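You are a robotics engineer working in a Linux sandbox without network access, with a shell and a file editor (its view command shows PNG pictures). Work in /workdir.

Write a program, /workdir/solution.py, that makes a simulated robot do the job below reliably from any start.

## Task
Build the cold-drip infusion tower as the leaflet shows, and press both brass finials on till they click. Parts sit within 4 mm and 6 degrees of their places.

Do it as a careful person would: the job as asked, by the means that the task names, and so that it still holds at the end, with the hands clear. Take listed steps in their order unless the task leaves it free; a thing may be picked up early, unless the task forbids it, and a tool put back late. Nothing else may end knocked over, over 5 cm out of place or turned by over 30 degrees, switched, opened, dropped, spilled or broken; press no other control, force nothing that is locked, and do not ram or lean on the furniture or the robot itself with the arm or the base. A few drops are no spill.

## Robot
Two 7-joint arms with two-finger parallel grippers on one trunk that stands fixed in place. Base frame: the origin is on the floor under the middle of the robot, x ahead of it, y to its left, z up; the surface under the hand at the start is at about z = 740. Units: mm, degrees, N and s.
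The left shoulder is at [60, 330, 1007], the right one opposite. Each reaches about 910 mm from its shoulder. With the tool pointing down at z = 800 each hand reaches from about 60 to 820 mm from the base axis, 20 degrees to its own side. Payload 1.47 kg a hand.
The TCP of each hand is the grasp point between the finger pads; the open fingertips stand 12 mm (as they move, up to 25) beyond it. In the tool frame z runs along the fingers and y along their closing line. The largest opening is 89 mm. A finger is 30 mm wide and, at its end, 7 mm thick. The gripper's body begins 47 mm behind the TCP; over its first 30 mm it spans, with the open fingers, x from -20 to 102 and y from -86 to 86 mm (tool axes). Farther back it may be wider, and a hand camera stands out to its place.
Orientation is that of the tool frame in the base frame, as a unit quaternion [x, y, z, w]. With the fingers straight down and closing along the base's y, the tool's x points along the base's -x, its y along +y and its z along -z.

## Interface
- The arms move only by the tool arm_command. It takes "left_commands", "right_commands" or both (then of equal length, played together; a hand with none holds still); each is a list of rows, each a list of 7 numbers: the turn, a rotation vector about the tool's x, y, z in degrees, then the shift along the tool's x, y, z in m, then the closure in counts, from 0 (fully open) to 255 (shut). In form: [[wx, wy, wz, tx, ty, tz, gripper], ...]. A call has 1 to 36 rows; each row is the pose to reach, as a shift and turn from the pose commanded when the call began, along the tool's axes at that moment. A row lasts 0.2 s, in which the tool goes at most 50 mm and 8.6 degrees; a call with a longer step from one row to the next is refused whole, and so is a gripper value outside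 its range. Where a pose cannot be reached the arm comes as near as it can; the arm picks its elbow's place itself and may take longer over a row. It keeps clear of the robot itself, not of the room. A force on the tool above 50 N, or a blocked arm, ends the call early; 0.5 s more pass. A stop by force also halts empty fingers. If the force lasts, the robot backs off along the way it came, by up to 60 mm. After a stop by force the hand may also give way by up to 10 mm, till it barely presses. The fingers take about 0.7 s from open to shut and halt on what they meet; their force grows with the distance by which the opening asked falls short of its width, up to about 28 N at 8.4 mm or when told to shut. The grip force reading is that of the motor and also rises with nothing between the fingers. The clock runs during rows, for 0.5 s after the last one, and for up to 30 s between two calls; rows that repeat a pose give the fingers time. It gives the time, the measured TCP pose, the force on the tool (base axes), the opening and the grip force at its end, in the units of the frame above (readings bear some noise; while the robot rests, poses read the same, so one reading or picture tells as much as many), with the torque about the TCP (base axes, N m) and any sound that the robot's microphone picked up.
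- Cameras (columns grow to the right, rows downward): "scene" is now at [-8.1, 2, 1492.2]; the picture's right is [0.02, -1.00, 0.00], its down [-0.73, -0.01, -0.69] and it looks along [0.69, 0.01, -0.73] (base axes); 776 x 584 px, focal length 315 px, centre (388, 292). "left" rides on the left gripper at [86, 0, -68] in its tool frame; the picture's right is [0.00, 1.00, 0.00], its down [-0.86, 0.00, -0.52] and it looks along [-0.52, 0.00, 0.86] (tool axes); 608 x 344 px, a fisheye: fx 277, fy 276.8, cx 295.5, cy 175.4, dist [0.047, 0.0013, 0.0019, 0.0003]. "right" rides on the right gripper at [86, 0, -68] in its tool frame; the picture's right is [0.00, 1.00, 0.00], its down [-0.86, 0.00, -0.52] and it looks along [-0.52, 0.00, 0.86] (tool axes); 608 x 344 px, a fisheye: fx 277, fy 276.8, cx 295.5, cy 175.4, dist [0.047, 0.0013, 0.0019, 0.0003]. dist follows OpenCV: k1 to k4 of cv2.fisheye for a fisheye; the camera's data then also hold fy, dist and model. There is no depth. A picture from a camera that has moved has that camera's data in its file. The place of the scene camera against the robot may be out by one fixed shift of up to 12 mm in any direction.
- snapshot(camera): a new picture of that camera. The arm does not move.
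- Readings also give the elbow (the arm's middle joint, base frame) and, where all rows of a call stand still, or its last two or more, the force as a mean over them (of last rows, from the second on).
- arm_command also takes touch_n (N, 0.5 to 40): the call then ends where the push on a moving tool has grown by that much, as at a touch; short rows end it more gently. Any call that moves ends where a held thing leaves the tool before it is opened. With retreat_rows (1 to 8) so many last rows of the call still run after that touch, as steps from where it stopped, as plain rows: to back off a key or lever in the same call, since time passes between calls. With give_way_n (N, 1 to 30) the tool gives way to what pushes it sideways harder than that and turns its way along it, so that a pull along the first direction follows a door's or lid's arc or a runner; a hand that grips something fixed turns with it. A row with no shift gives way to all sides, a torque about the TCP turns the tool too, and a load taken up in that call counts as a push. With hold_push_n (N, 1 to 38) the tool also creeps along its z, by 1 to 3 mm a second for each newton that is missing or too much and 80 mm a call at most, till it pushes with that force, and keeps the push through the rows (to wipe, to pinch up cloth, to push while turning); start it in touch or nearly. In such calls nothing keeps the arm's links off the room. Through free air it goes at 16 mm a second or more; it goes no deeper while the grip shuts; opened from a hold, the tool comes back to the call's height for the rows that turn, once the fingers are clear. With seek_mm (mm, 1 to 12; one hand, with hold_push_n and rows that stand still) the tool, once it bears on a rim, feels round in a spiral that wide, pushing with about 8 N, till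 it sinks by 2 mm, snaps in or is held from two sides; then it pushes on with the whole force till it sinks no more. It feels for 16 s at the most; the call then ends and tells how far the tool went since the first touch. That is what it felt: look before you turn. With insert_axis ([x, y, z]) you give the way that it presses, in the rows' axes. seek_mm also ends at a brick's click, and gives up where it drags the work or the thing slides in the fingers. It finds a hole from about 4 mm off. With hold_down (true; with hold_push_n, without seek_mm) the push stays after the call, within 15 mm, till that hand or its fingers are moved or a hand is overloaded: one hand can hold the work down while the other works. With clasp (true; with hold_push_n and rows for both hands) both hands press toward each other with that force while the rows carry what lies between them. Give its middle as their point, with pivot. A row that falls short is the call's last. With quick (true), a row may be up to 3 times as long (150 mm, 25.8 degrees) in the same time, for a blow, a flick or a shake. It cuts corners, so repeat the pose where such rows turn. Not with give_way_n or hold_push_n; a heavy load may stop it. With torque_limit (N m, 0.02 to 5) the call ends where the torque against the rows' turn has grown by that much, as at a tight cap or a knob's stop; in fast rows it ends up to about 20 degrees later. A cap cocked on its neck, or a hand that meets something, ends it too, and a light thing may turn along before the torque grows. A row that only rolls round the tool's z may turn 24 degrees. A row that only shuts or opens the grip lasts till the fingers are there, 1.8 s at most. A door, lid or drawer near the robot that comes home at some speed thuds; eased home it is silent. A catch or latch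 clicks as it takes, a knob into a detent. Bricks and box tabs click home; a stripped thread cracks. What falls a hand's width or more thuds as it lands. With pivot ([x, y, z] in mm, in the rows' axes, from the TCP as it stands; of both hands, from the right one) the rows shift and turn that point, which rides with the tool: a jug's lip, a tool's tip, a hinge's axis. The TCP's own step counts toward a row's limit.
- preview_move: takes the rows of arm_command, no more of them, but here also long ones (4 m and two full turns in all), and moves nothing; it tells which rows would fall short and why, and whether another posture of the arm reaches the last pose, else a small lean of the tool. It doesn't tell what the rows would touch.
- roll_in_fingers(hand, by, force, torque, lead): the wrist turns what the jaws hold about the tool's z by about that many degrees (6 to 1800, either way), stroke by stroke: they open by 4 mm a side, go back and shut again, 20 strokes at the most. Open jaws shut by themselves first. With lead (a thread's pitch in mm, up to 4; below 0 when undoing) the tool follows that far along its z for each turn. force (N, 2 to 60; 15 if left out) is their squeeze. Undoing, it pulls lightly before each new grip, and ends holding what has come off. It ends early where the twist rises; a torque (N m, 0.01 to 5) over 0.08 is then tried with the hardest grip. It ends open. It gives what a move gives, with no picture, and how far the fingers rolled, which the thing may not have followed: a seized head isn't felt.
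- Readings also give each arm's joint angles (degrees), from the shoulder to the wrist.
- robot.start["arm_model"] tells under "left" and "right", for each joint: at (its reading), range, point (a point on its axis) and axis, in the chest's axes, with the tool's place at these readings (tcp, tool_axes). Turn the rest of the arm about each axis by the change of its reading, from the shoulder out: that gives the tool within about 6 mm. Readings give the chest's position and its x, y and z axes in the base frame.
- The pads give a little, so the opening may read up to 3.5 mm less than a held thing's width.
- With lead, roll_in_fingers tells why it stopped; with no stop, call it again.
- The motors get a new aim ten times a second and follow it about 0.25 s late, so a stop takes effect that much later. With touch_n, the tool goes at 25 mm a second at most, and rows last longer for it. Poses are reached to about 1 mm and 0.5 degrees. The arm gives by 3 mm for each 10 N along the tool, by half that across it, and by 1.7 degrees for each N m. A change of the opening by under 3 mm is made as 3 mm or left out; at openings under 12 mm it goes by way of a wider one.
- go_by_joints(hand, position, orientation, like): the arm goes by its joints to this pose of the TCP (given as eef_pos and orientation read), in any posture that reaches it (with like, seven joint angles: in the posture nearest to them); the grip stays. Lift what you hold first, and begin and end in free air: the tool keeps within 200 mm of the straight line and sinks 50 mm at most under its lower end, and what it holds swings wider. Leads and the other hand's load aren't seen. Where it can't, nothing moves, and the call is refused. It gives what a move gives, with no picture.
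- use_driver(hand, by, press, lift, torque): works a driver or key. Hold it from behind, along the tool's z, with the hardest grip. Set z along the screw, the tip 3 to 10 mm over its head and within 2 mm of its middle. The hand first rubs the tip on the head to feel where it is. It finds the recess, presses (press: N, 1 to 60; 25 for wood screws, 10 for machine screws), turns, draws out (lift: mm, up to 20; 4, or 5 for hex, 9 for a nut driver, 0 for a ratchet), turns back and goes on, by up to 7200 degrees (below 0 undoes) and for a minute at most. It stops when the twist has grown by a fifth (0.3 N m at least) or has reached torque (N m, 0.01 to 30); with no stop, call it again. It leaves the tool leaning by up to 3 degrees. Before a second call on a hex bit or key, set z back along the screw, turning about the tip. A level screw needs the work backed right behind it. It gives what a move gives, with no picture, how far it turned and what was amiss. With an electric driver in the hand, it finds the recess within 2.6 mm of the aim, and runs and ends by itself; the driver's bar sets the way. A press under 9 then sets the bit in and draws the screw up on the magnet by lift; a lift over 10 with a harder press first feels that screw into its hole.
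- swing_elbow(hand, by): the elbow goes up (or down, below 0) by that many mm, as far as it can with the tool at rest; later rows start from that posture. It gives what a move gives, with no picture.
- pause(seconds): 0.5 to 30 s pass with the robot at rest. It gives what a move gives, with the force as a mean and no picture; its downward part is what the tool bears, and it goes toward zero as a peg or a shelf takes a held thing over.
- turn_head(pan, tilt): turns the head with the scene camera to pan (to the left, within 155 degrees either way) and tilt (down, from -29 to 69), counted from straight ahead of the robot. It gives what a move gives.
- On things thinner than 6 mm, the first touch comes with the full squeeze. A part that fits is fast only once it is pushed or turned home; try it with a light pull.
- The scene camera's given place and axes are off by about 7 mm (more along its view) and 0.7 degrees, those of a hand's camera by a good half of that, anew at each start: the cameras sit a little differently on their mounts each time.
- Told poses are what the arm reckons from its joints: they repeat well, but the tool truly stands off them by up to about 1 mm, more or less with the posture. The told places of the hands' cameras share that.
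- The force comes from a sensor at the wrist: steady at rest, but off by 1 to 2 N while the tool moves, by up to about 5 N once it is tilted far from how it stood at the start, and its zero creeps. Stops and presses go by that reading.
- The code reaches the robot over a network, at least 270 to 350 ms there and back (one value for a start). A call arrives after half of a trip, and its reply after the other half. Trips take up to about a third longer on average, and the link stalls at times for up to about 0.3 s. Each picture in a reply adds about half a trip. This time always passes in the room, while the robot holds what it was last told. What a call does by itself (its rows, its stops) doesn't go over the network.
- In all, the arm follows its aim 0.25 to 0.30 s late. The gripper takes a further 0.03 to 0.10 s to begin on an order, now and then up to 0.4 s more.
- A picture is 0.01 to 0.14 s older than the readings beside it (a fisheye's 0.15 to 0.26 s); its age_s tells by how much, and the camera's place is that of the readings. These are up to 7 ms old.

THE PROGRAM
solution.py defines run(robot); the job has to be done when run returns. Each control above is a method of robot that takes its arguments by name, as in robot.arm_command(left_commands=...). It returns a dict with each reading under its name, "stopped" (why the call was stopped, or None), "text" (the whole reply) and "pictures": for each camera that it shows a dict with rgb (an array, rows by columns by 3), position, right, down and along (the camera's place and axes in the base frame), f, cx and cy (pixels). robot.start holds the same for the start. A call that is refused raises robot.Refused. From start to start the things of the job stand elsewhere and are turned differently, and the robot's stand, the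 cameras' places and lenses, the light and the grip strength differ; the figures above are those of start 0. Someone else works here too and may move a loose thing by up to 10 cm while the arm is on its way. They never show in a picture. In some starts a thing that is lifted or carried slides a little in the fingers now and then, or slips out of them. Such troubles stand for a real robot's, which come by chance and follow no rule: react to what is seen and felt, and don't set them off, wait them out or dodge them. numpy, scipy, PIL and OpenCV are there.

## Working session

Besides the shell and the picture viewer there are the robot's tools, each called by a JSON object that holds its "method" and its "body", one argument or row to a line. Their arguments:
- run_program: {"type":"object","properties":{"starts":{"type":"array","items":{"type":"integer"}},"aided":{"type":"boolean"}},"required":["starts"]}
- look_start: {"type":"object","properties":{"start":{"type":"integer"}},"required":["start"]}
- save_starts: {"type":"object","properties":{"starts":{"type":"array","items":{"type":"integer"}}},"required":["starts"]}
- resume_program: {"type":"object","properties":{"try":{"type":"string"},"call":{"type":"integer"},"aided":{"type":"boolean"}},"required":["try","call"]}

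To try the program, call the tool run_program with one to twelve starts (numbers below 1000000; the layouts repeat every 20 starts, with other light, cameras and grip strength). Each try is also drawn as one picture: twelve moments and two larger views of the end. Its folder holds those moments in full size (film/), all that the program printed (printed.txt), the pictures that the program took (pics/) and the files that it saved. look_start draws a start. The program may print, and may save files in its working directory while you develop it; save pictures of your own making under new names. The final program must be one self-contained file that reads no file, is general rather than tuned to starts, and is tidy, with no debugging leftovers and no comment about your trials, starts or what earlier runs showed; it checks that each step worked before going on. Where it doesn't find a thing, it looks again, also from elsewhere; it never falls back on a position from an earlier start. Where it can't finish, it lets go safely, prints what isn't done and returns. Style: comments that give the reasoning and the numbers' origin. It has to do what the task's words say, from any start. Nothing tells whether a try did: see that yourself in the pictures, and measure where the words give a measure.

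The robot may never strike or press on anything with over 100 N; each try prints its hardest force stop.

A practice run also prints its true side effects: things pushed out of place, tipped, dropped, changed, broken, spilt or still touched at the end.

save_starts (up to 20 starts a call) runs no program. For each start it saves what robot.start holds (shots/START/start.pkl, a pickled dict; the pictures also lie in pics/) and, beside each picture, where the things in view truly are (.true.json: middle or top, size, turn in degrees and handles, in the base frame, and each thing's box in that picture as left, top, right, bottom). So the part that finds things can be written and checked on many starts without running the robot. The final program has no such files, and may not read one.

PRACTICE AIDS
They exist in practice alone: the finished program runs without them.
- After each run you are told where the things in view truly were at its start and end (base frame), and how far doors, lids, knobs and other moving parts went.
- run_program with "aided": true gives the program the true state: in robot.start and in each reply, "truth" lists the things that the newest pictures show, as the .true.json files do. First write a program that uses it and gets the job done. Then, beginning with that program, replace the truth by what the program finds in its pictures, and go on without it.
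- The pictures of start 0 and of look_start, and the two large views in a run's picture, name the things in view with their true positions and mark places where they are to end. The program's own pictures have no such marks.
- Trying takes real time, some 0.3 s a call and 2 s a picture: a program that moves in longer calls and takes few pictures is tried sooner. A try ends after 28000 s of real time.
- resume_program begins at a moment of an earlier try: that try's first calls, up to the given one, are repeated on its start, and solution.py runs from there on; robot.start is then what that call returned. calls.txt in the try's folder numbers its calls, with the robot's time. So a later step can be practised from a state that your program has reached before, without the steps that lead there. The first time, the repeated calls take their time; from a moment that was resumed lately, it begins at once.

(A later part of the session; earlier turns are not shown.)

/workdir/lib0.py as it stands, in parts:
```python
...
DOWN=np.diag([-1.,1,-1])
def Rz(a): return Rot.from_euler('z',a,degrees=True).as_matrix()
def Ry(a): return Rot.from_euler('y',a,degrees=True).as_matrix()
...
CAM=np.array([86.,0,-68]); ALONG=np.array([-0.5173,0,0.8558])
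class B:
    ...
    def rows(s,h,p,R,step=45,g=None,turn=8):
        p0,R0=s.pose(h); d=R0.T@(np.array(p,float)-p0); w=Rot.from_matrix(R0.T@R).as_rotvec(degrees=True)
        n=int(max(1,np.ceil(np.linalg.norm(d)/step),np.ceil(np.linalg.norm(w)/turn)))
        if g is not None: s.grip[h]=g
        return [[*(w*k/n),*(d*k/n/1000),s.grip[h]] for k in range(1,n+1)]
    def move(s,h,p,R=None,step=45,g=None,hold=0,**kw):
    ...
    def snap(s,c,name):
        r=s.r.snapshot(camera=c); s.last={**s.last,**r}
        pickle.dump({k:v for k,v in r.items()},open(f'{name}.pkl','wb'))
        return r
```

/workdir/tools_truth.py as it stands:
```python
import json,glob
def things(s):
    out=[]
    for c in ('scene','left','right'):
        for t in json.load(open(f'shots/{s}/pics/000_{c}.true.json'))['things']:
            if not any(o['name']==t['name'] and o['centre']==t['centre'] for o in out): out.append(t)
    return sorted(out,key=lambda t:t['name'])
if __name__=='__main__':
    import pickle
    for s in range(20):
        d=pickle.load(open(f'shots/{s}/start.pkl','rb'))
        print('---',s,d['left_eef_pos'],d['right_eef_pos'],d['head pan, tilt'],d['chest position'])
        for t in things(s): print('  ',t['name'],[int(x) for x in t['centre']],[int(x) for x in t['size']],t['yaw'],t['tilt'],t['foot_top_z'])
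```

View /workdir/runs/003_start1/film.png

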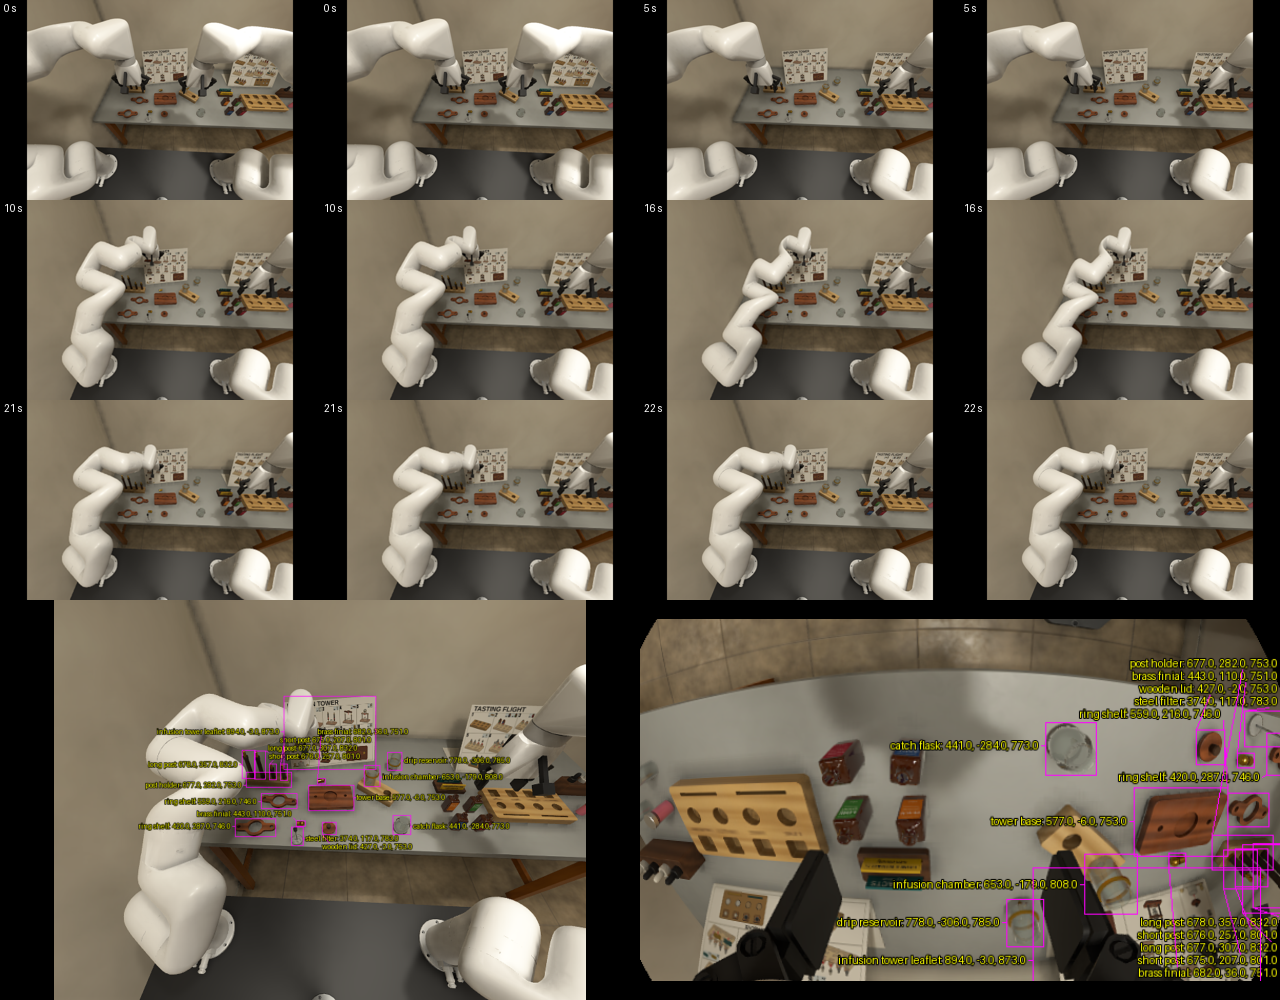

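```bash
cd /workdir; cat > und.py <<'E'
import numpy as np,cv2,pickle
def undist(p,f=500,W=1200,H=800,flip=True,Rv=None):
    u,v=np.meshgrid(np.arange(W)-W/2,np.arange(H)-H/2)
    if flip: u,v=-u,-v
    d=np.stack([u/f,v/f,np.ones_like(u)],-1)
    if Rv is not None: d=d@Rv.T
    r=np.hypot(d[...,0],d[...,1]); th=np.arctan2(r,d[...,2]); k=p['dist']
    td=th*(1+k[0]*th**2+k[1]*th**4+k[2]*th**6+k[3]*th**8); s=td/np.maximum(r,1e-9)
    return cv2.remap(p['rgb'],(p['cx']+p['f']*d[...,0]*s).astype('f4'),(p['cy']+p['fy']*d[...,1]*s).astype('f4'),cv2.INTER_CUBIC)
E
python3 -c "
from und import *
for i in (0,1,2,5,6):
    p=pickle.load(open(f'runs/003_start1/l{i}.pkl','rb'))['pictures']['left']
    cv2.imwrite(f'v/l{i}.png',undist(p,700,1400,900)[...,::-1])
"
```

```text
(no output)
```

View /workdir/v/l0.png

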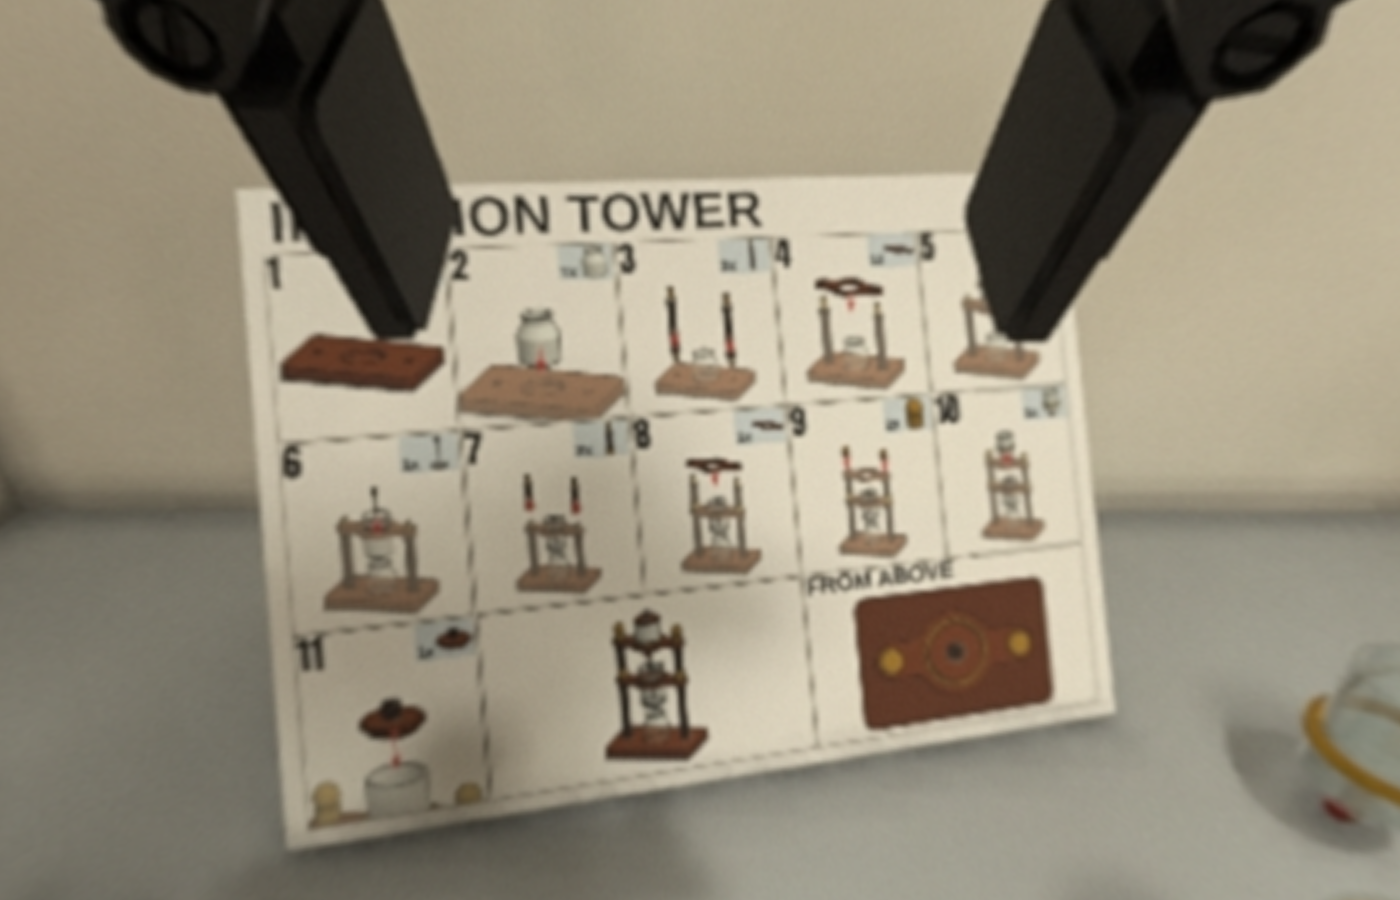

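View /workdir/v/l1.png

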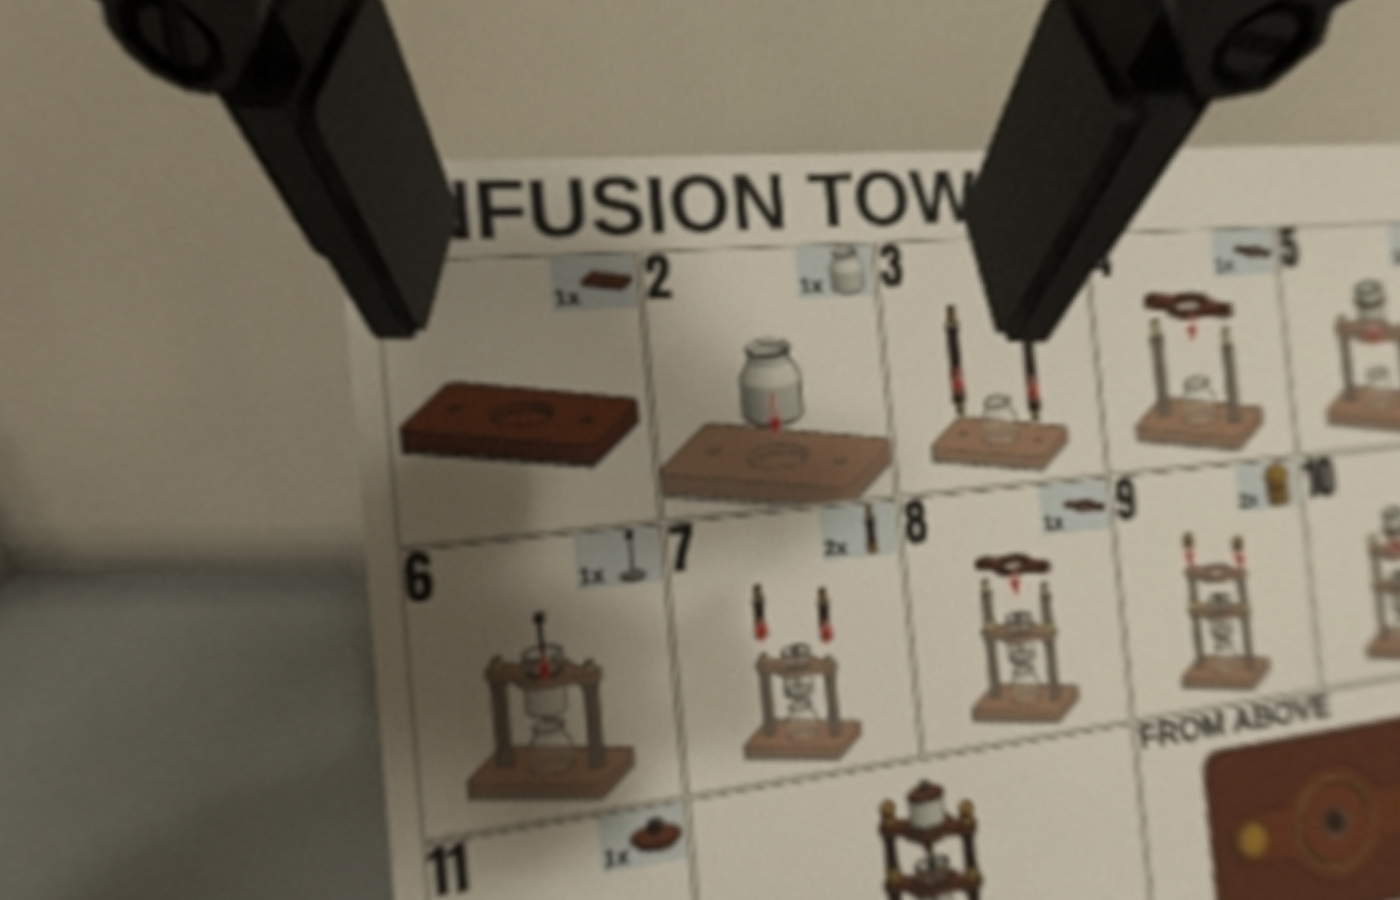

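View /workdir/v/l5.png

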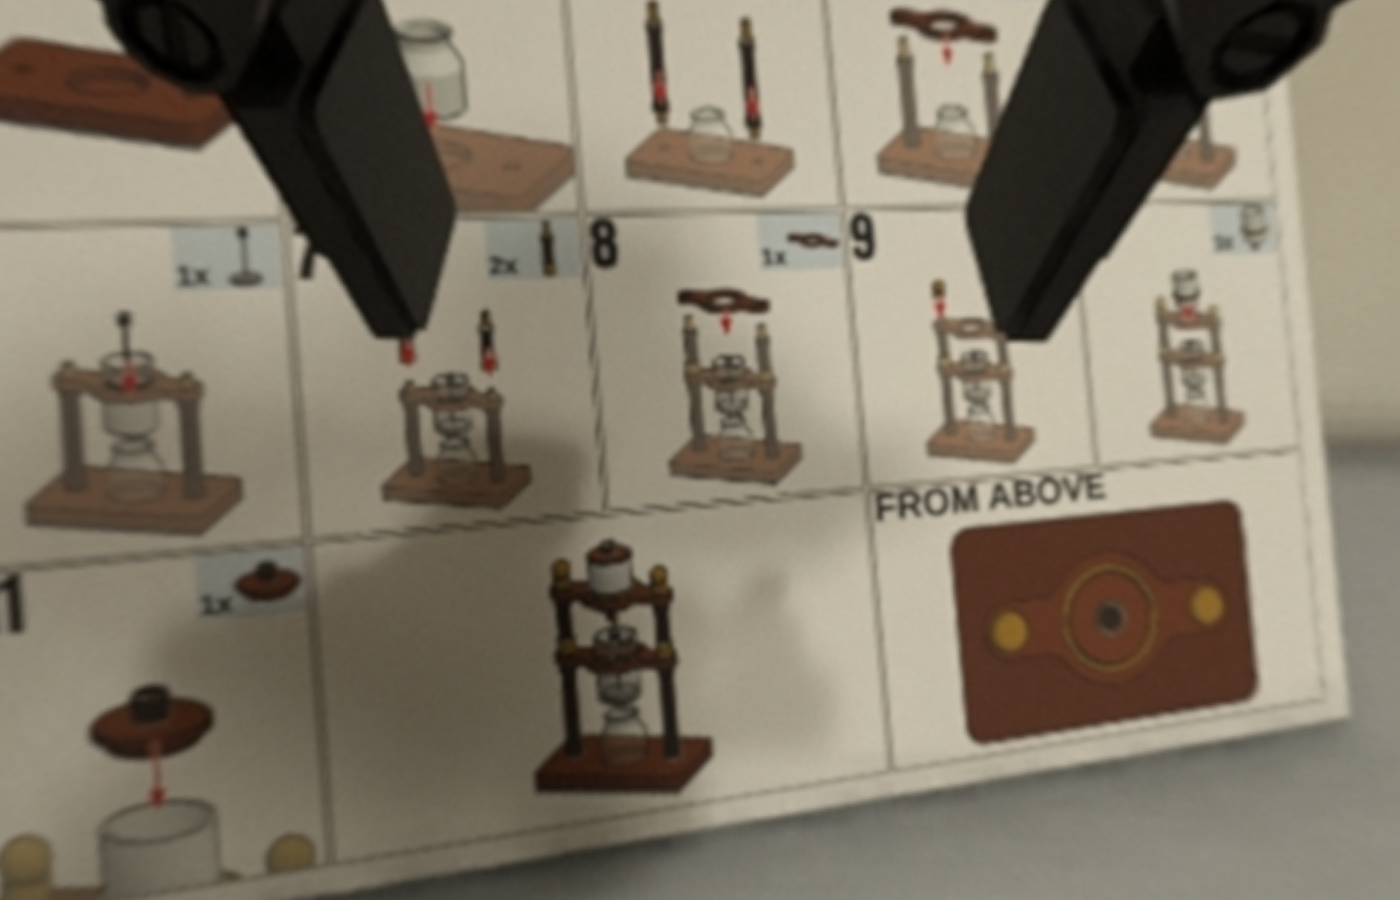

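```bash
cd /workdir
cat > ex2.py <<'E'
def run(robot):
    b=B(robot)
    for i,(pan,tilt) in enumerate([(50,10),(90,20),(135,20),(45,45),(-60,20)]):
        r=robot.turn_head(pan=pan,tilt=tilt); print(list(r.get('pictures',{})))
        b.snap('scene',f's{i}')
    robot.turn_head(pan=0,tilt=55)
    r=robot.preview_move(left_commands=b.rows('left',[900,200,1000],DOWN,step=400)); print(r)
    r=robot.preview_move(left_commands=b.rows('left',[600,200,1000],Rz(170)@DOWN,step=400,turn=90)); print(r)
    r=robot.preview_move(left_commands=b.rows('left',[600,200,1000],Rz(-170)@DOWN,step=400,turn=90)); print(r)
    r=robot.preview_move(right_commands=b.rows('right',[600,-200,1000],Rz(170)@DOWN,step=400,turn=90)); print(r)
    r=robot.preview_move(right_commands=b.rows('right',[600,-200,1000],Rz(-170)@DOWN,step=400,turn=90)); print(r)
    b.move('left',[480,300,1080],DOWN); print(b.last['text'])
    for name,p,yaw in [('res',[424,-193,785],0),('flask',[348,-70,773],0),('filter',[516,-120,783],30),('lid',[527,-331,753],0),('fin',[361,26,751],40),('base',[518,29,766],30),('cham',[618,-140,808],0),('gh',[618,-230,774],0)]:
        for k,t in enumerate((-31,20)):
            R=Rz(yaw)@Ry(-t)@DOWN
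            q=np.array(p)-R@(CAM+ALONG*190)
            q[2]=max(q[2],900 if k==0 else 885)
            b.move('right',q,R,hold=2); b.snap('right',f'{name}{k}')
E
cat lib0.py ex2.py > solution.py
```

```text
(no output)
```

{"method": "run_program", "body": {
  "starts": [19]
}}

```text
start 19: the program ran to its end; ended at 68 s after 49 calls; force stops 0; side effects: none; picture: runs/004_start19/film.png
truly, at the start (base frame, mm): tower base middle [518.0, 29.0, 753.0], turned -37.0 degrees; long post middle [656.0, 360.0, 832.0], turned -98.0 degrees; short post middle [643.0, 261.0, 801.0], turned -98.0 degrees; ring shelf middle [370.0, 307.0, 746.0], turned -88.0 degrees; long post middle [649.0, 310.0, 832.0], turned -98.0 degrees; short post middle [636.0, 211.0, 801.0], turned -98.0 degrees; ring shelf middle [542.0, 359.0, 746.0], turned 84.0 degrees; infusion chamber middle [618.0, -140.0, 808.0], turned -90.0 degrees; steel filter middle [516.0, -120.0, 783.0], turned 168.0 degrees; drip reservoir middle [424.0, -193.0, 784.0], turned -77.0 degrees; wooden lid middle [527.0, -331.0, 753.0], turned -51.0 degrees; catch flask middle [348.0, -70.0, 773.0], turned 73.0 degrees; brass finial middle [544.0, 189.0, 751.0], turned -70.0 degrees; brass finial middle [361.0, 26.0, 751.0], turned -159.0 degrees; post holder middle [646.0, 286.0, 753.0], turned -98.0 degrees; glassware holder middle [618.0, -185.0, 757.0], turned -90.0 degrees
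truly, at the end (base frame, mm): tower base middle [518.0, 29.0, 753.0], turned -37.0 degrees; long post middle [656.0, 360.0, 832.0], turned -98.0 degrees; short post middle [643.0, 261.0, 801.0], turned -98.0 degrees; ring shelf middle [370.0, 307.0, 746.0], turned -88.0 degrees; long post middle [649.0, 310.0, 832.0], turned -98.0 degrees; short post middle [636.0, 211.0, 801.0], turned -98.0 degrees; ring shelf middle [542.0, 359.0, 746.0], turned 84.0 degrees; infusion chamber middle [618.0, -140.0, 808.0], turned -90.0 degrees; steel filter middle [516.0, -120.0, 783.0], turned 168.0 degrees; drip reservoir middle [424.0, -193.0, 784.0], turned -77.0 degrees; wooden lid middle [527.0, -331.0, 753.0], turned -51.0 degrees; catch flask middle [348.0, -70.0, 773.0], turned 73.0 degrees; brass finial middle [544.0, 189.0, 751.0], turned -70.0 degrees; brass finial middle [361.0, 26.0, 751.0], turned -159.0 degrees; glassware holder middle [618.0, -185.0, 757.0], turned -90.0 degrees; peach concentrate bottle middle [498.0, -450.0, 784.0], turned -87.0 degrees
houlder); short by 16.0 mm and 10.0 degrees; another posture of the arm reaches the last pose)', 'pictures': {}}
{'stopped': None, 'text': 'every row is in reach', 'every row is in reach': '', 'pictures': {}}
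left -> [ 480  300 1080] err [0.3 0.  0.3] ang 0.2 None [0.1, -0.1, -0.2] 88.8 []
clock: 17.5
left_eef_pos: [480.3, 300.0, 1080.3]
left_orientation: [-0.001, 1.0, 0.0, -0.001]
left_force: [0.1, -0.1, -0.2]
left_torque: [0.01, 0.02, 0.0]
left_width: 88.8
left_grip_force: 0.1
left_joint angles: [77.5, -26.2, -58.6, 109.2, -22.2, 85.6, -156.4]
left_elbow: [80.8, 442.0, 1282.1]
right_eef_pos: [388.3, -51.5, 1075.5]
right_orientation: [0.0, 1.0, 0.0, 0.0]
right_force: [0.1, -0.3, -0.1]
right_torque: [0.05, 0.02, 0.0]
right_width: 88.8
right_grip_force: 0.0
right_joint angles: [35.8, -9.4, 4.1, 109.3, 0.7, 80.1, -140.3]
right_elbow: [60.9, -325.0, 1304.9]
left joints allow a turn about the tool's z of: [50.0, -350.0]
chest position: [-0.0, 0.0, 1007.1]
chest axes: [[1.0, 0.0, 0.0], [0.0, 1.0, 0.0], [0.0, 0.0, 1.0]]
head pan, tilt: [-0.1, 54.9]
right -> [ 462.2 -193.   900. ] err [-0.2  0.  -0.1] ang 0.3 None [-0.3, 0.4, 0.0] 88.8 []
right -> [ 380.1 -193.   885. ] err [ 0.3  0.7 -0.4] ang 0.3 None [0.2, -0.8, -0.2] 88.8 []
right -> [386.2 -70.  900. ] err [0.5 0.2 1.2] ang 0.3 None [-0.5, 0.7, 0.1] 88.8 []
right -> [304.1 -70.  885. ] err [ 0.  -0.5 -0.5] ang 0.3 None [0.6, -0.6, -0.4] 88.8 []
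right -> [ 549.1 -100.9  900. ] err [-0.5 -0.7 -1.1] ang 0.3 None [-0.2, 0.5, 0.5] 88.8 []
right -> [ 478. -142.  885.] err [0.8 0.5 0.6] ang 0.5 None [0.6, -0.9, -0.4] 88.8 []
right -> [ 565.2 -331.   900. ] err [-0.6 -0.5 -0.7] ang 0.4 None [-0.6, 0.6, 0.0] 88.8 []
right -> [ 483.1 -331.   885. ] err [ 0.3 -0.2 -0.1] ang 0.4 None [0.1, -0.8, -0.3] 88.8 []
right -> [390.3  50.5 900. ] err [-0.9 -0.   0.2] ang 0.3 None [-0.3, -0.2, 0.5] 88.8 []
right -> [327.4  -2.2 885. ] err [-0.3  0.2 -0.1] ang 0.4 None [0.2, -0.2, -0.6] 88.8 []
right -> [551.1  48.1 900. ] err [-26.5  -6.4  -1.9] ang 6.3 None [-0.2, 0.1, 0.3] 88.8 []
right -> [480.   7. 885.] err [-0.3  0.4  1.4] ang 0.3 None [0.5, -0.7, -0.6] 88.8 []
right -> [ 656.2 -140.   900. ] err [-26.7  21.1  -1.4] ang 8.7 None [-0.2, 0.4, -0.2] 88.8 []
right -> [ 574.1 -140.   892.7] err [-0.4  0.   0.1] ang 0.3 None [0.2, -1.0, 0.1] 88.8 []
right -> [ 656.2 -230.   900. ] err [-9.4 10.1 -0.9] ang 5.9 None [0.2, 1.4, -0.4] 88.8 []
right -> [ 574.1 -230.   885. ] err [-0.1 -0.2  0.4] ang 0.1 None [0.6, -0.7, -0.3] 88.8 []
```

```bash
cd /workdir; head -c 3000 runs/004_start19/printed.txt; python3 -c "
from und import *
D='runs/004_start19/'
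ims=[pickle.load(open(D+f's{i}.pkl','rb'))['pictures']['scene']['rgb'] for i in range(4)]
cv2.imwrite('v/a.png',np.vstack([np.hstack(ims[:2]),np.hstack(ims[2:])])[...,::-1])
rows=[]
for n in ['res','flask','filter','lid','fin','base','cham','gh']:
    rows.append(np.vstack([undist(pickle.load(open(D+f'{n}{k}.pkl','rb'))['pictures']['right'],700,450,520) for k in (0,1)]))
cv2.imwrite('v/b.png',np.hstack(rows[:4])[...,::-1]);cv2.imwrite('v/c.png',np.hstack(rows[4:])[...,::-1])
"
```

```text
[]
[]
[]
[]
[]
{'stopped': None, 'text': 'left hand would fall short: row 2 (row 2: the arm is stretched; short by 181.0 mm and 0.0 degrees; no clear posture reaches the last pose from here)', 'left hand would fall short': 'row 2 (row 2: the arm is stretched; short by 181.0 mm and 0.0 degrees; no clear posture reaches the last pose from here)', 'pictures': {}}
{'stopped': None, 'text': 'every row is in reach', 'every row is in reach': '', 'pictures': {}}
{'stopped': None, 'text': 'left hand would fall short: row 1, 2 (row 1: joint 7 at its end (1 is at the shoulder); short by 20.0 mm and 16.0 degrees; another posture of the arm reaches the last pose)', 'left hand would fall short': 'row 1, 2 (row 1: joint 7 at its end (1 is at the shoulder); short by 20.0 mm and 16.0 degrees; another posture of the arm reaches the last pose)', 'pictures': {}}
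{'stopped': None, 'text': 'right hand would fall short: row 1, 2 (row 1: joint 7 at its end (1 is at the shoulder); short by 16.0 mm and 10.0 degrees; another posture of the arm reaches the last pose)', 'right hand would fall short': 'row 1, 2 (row 1: joint 7 at its end (1 is at the shoulder); short by 16.0 mm and 10.0 degrees; another posture of the arm reaches the last pose)', 'pictures': {}}
{'stopped': None, 'text': 'every row is in reach', 'every row is in reach': '', 'pictures': {}}
left -> [ 480  300 1080] err [0.3 0.  0.3] ang 0.2 None [0.1, -0.1, -0.2] 88.8 []
clock: 17.5
left_eef_pos: [480.3, 300.0, 1080.3]
left_orientation: [-0.001, 1.0, 0.0, -0.001]
left_force: [0.1, -0.1, -0.2]
left_torque: [0.01, 0.02, 0.0]
left_width: 88.8
left_grip_force: 0.1
left_joint angles: [77.5, -26.2, -58.6, 109.2, -22.2, 85.6, -156.4]
left_elbow: [80.8, 442.0, 1282.1]
right_eef_pos: [388.3, -51.5, 1075.5]
right_orientation: [0.0, 1.0, 0.0, 0.0]
right_force: [0.1, -0.3, -0.1]
right_torque: [0.05, 0.02, 0.0]
right_width: 88.8
right_grip_force: 0.0
right_joint angles: [35.8, -9.4, 4.1, 109.3, 0.7, 80.1, -140.3]
right_elbow: [60.9, -325.0, 1304.9]
left joints allow a turn about the tool's z of: [50.0, -350.0]
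chest position: [-0.0, 0.0, 1007.1]
chest axes: [[1.0, 0.0, 0.0], [0.0, 1.0, 0.0], [0.0, 0.0, 1.0]]
head pan, tilt: [-0.1, 54.9]
right -> [ 462.2 -193.   900. ] err [-0.2  0.  -0.1] ang 0.3 None [-0.3, 0.4, 0.0] 88.8 []
right -> [ 380.1 -193.   885. ] err [ 0.3  0.7 -0.4] ang 0.3 None [0.2, -0.8, -0.2] 88.8 []
right -> [386.2 -70.  900. ] err [0.5 0.2 1.2] ang 0.3 None [-0.5, 0.7, 0.1] 88.8 []
right -> [304.1 -70.  885. ] err [ 0.  -0.5 -0.5] ang 0.3 None [0.6, -0.6, -0.4] 88.8 []
right -> [ 549.1 -100.9  900. ] err [-0.5 -0.7 -1.1] ang 0.3 None [-0.2, 0.5, 0.5] 88.8 []
right -> [ 478. -142.  885.] err [0.8 0.5 0.6] ang 0.5 None [0.6, -0.9, -0.4] 88.8 []
right -> [ 565.2 -331.   900. ] err [-0.6 -0.5 -0.7] ang 0.4 None [-0.6, 0.6, 0.0] 88.8 []
right -> [ 483.1 -331.   885. ] err [ 0.3 -0.2 -0.1] ang 0.4 None [0.1, -0.8, -0.3] 88.8 []
right -> [390.3  50.5 900. ] err [-0.9 -0.   0.2] ang 0.3 None [-0.3, -0.2, 0.5] 88.
```

View /workdir/v/a.png

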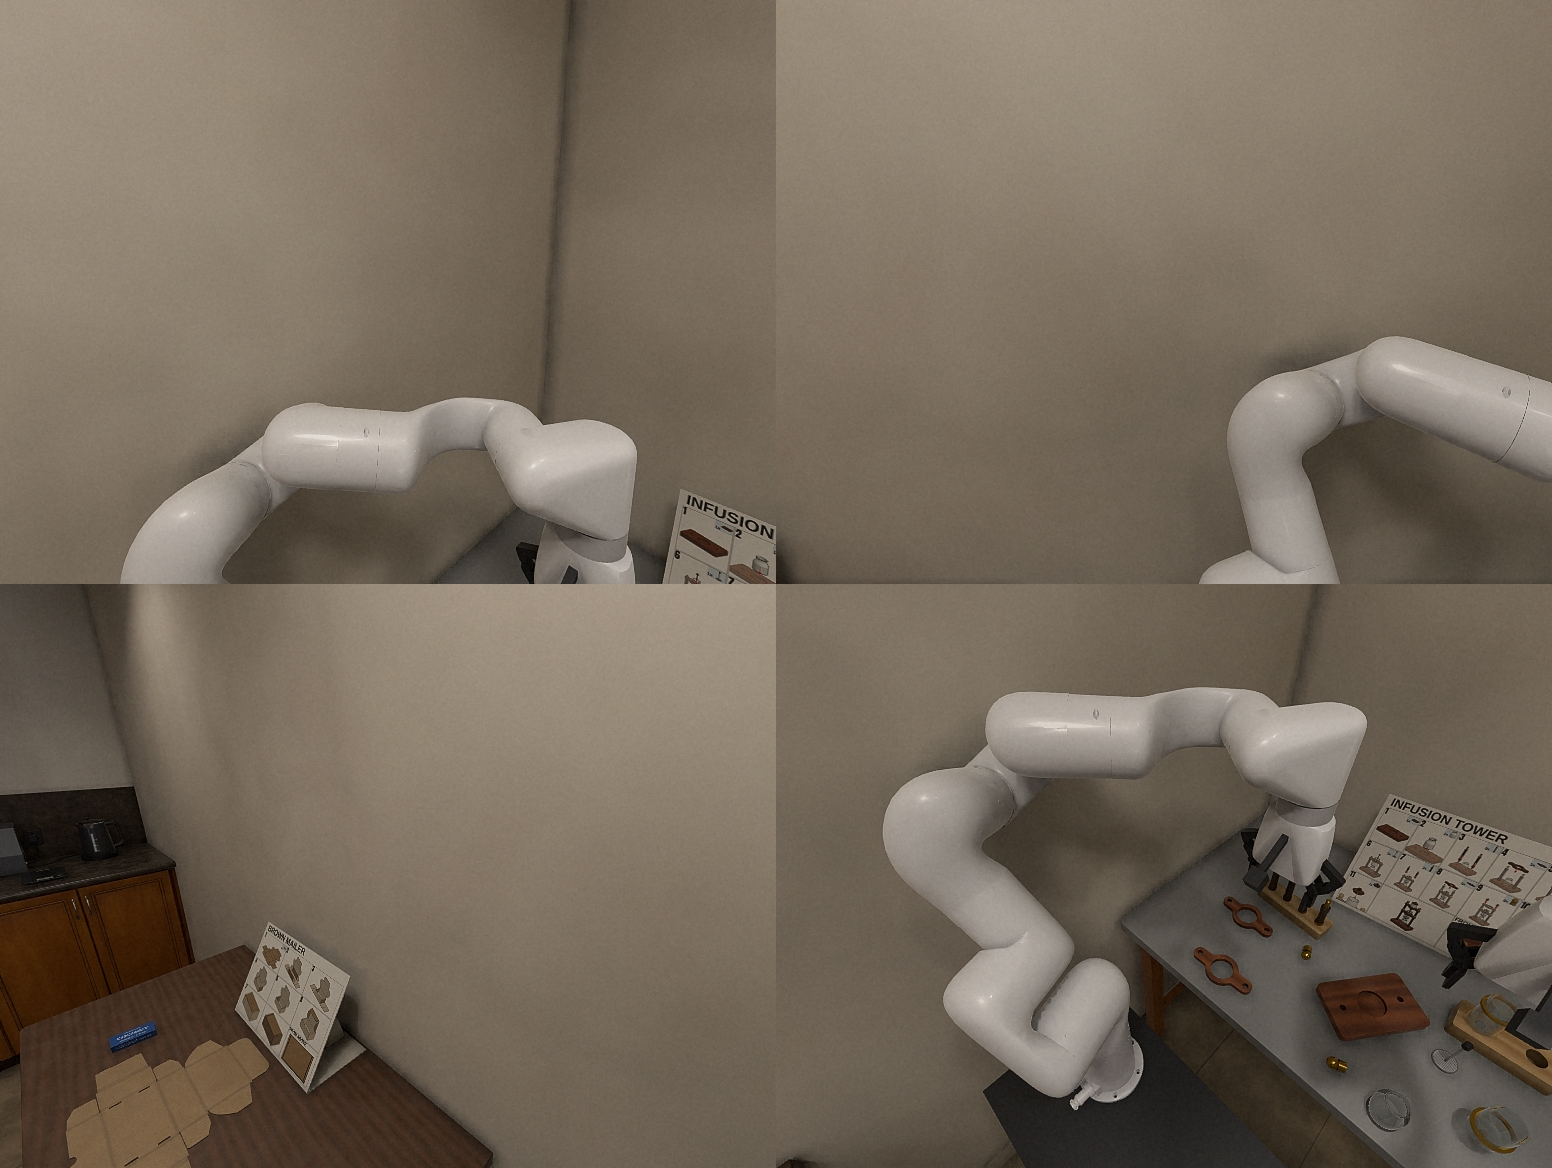

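View /workdir/v/b.png

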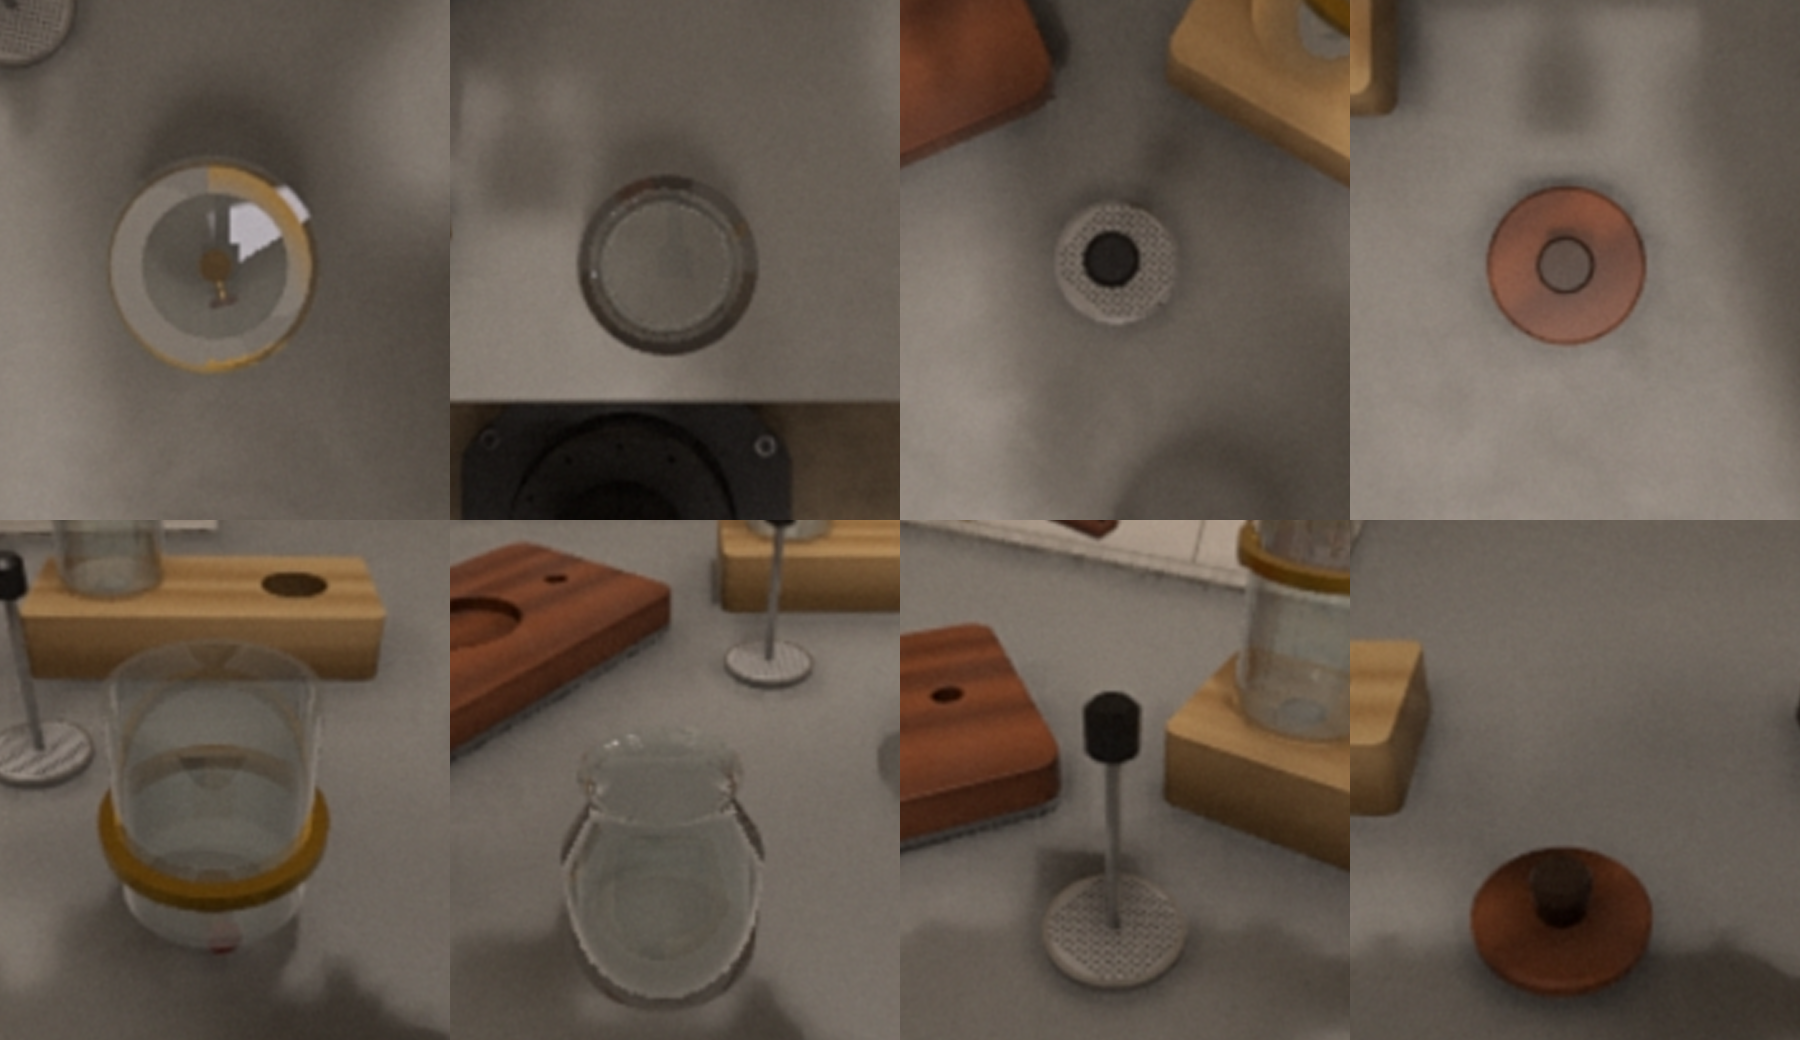

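View /workdir/v/c.png

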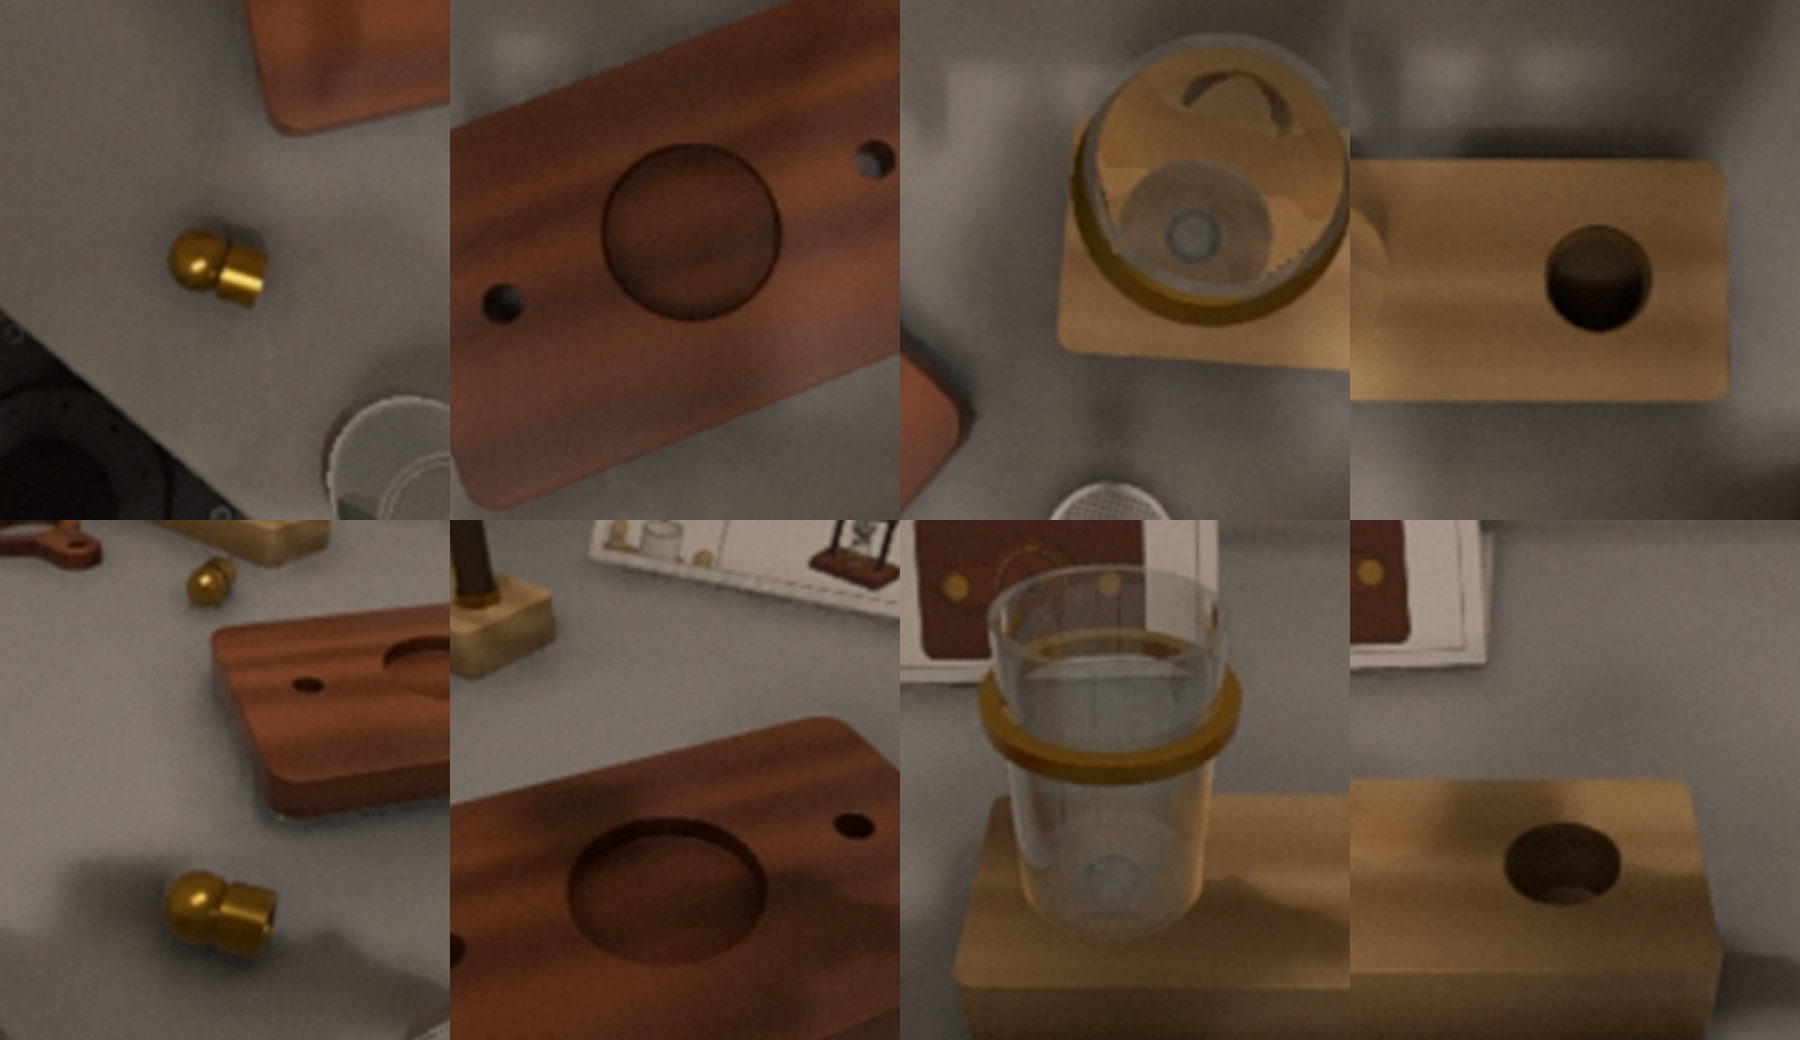

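```bash
cd /workdir; cat > geo.py <<'E'
import numpy as np,cv2,pickle
def project(p,X):
    d=np.asarray(X,float)-p['position']; x,y,z=d@p['right'],d@p['down'],d@p['along']
    if p.get('model')=='fisheye':
        r=np.hypot(x,y); th=np.arctan2(r,z); k=p['dist']
        s=th*(1+k[0]*th**2+k[1]*th**4+k[2]*th**6+k[3]*th**8)/np.maximum(r,1e-9)
        return np.stack([p['cx']+p['f']*x*s,p['cy']+p['fy']*y*s],-1)
    z=np.maximum(z,1)
    return np.stack([p['cx']+p['f']*x/z,p['cy']+p['f']*y/z],-1)
def ortho(p,x0,x1,y0,y1,z,mm=2):
    X,Y=np.meshgrid(np.arange(x1,x0,-mm),np.arange(y1,y0,-mm),indexing='ij')
    uv=project(p,np.stack([X,Y,np.full_like(X,z)],-1)).astype('f4')
    return cv2.remap(p['rgb'],uv[...,0],uv[...,1],cv2.INTER_CUBIC)
E
python3 -c "
from geo import *
ims=[]
for s in range(20):
    p=pickle.load(open(f'shots/{s}/start.pkl','rb'))['pictures']['scene']
    im=ortho(p,100,1100,-700,800,740,4.)
    for y in (500,600,700): cv2.line(im,((800-y)//4,180),((800-y)//4,250),(255,0,0),1)
    for x in (200,300,400): cv2.line(im,(0,(1100-x)//4),(20,(1100-x)//4),(0,255,0),1)
    cv2.putText(im,str(s),(5,20),0,.7,(255,255,0),2)
    ims.append(im)
cv2.imwrite('v/a.png',np.vstack([np.hstack(ims[i:i+4]) for i in range(0,20,4)])[...,::-1])
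"
```

```text
(no output)
```

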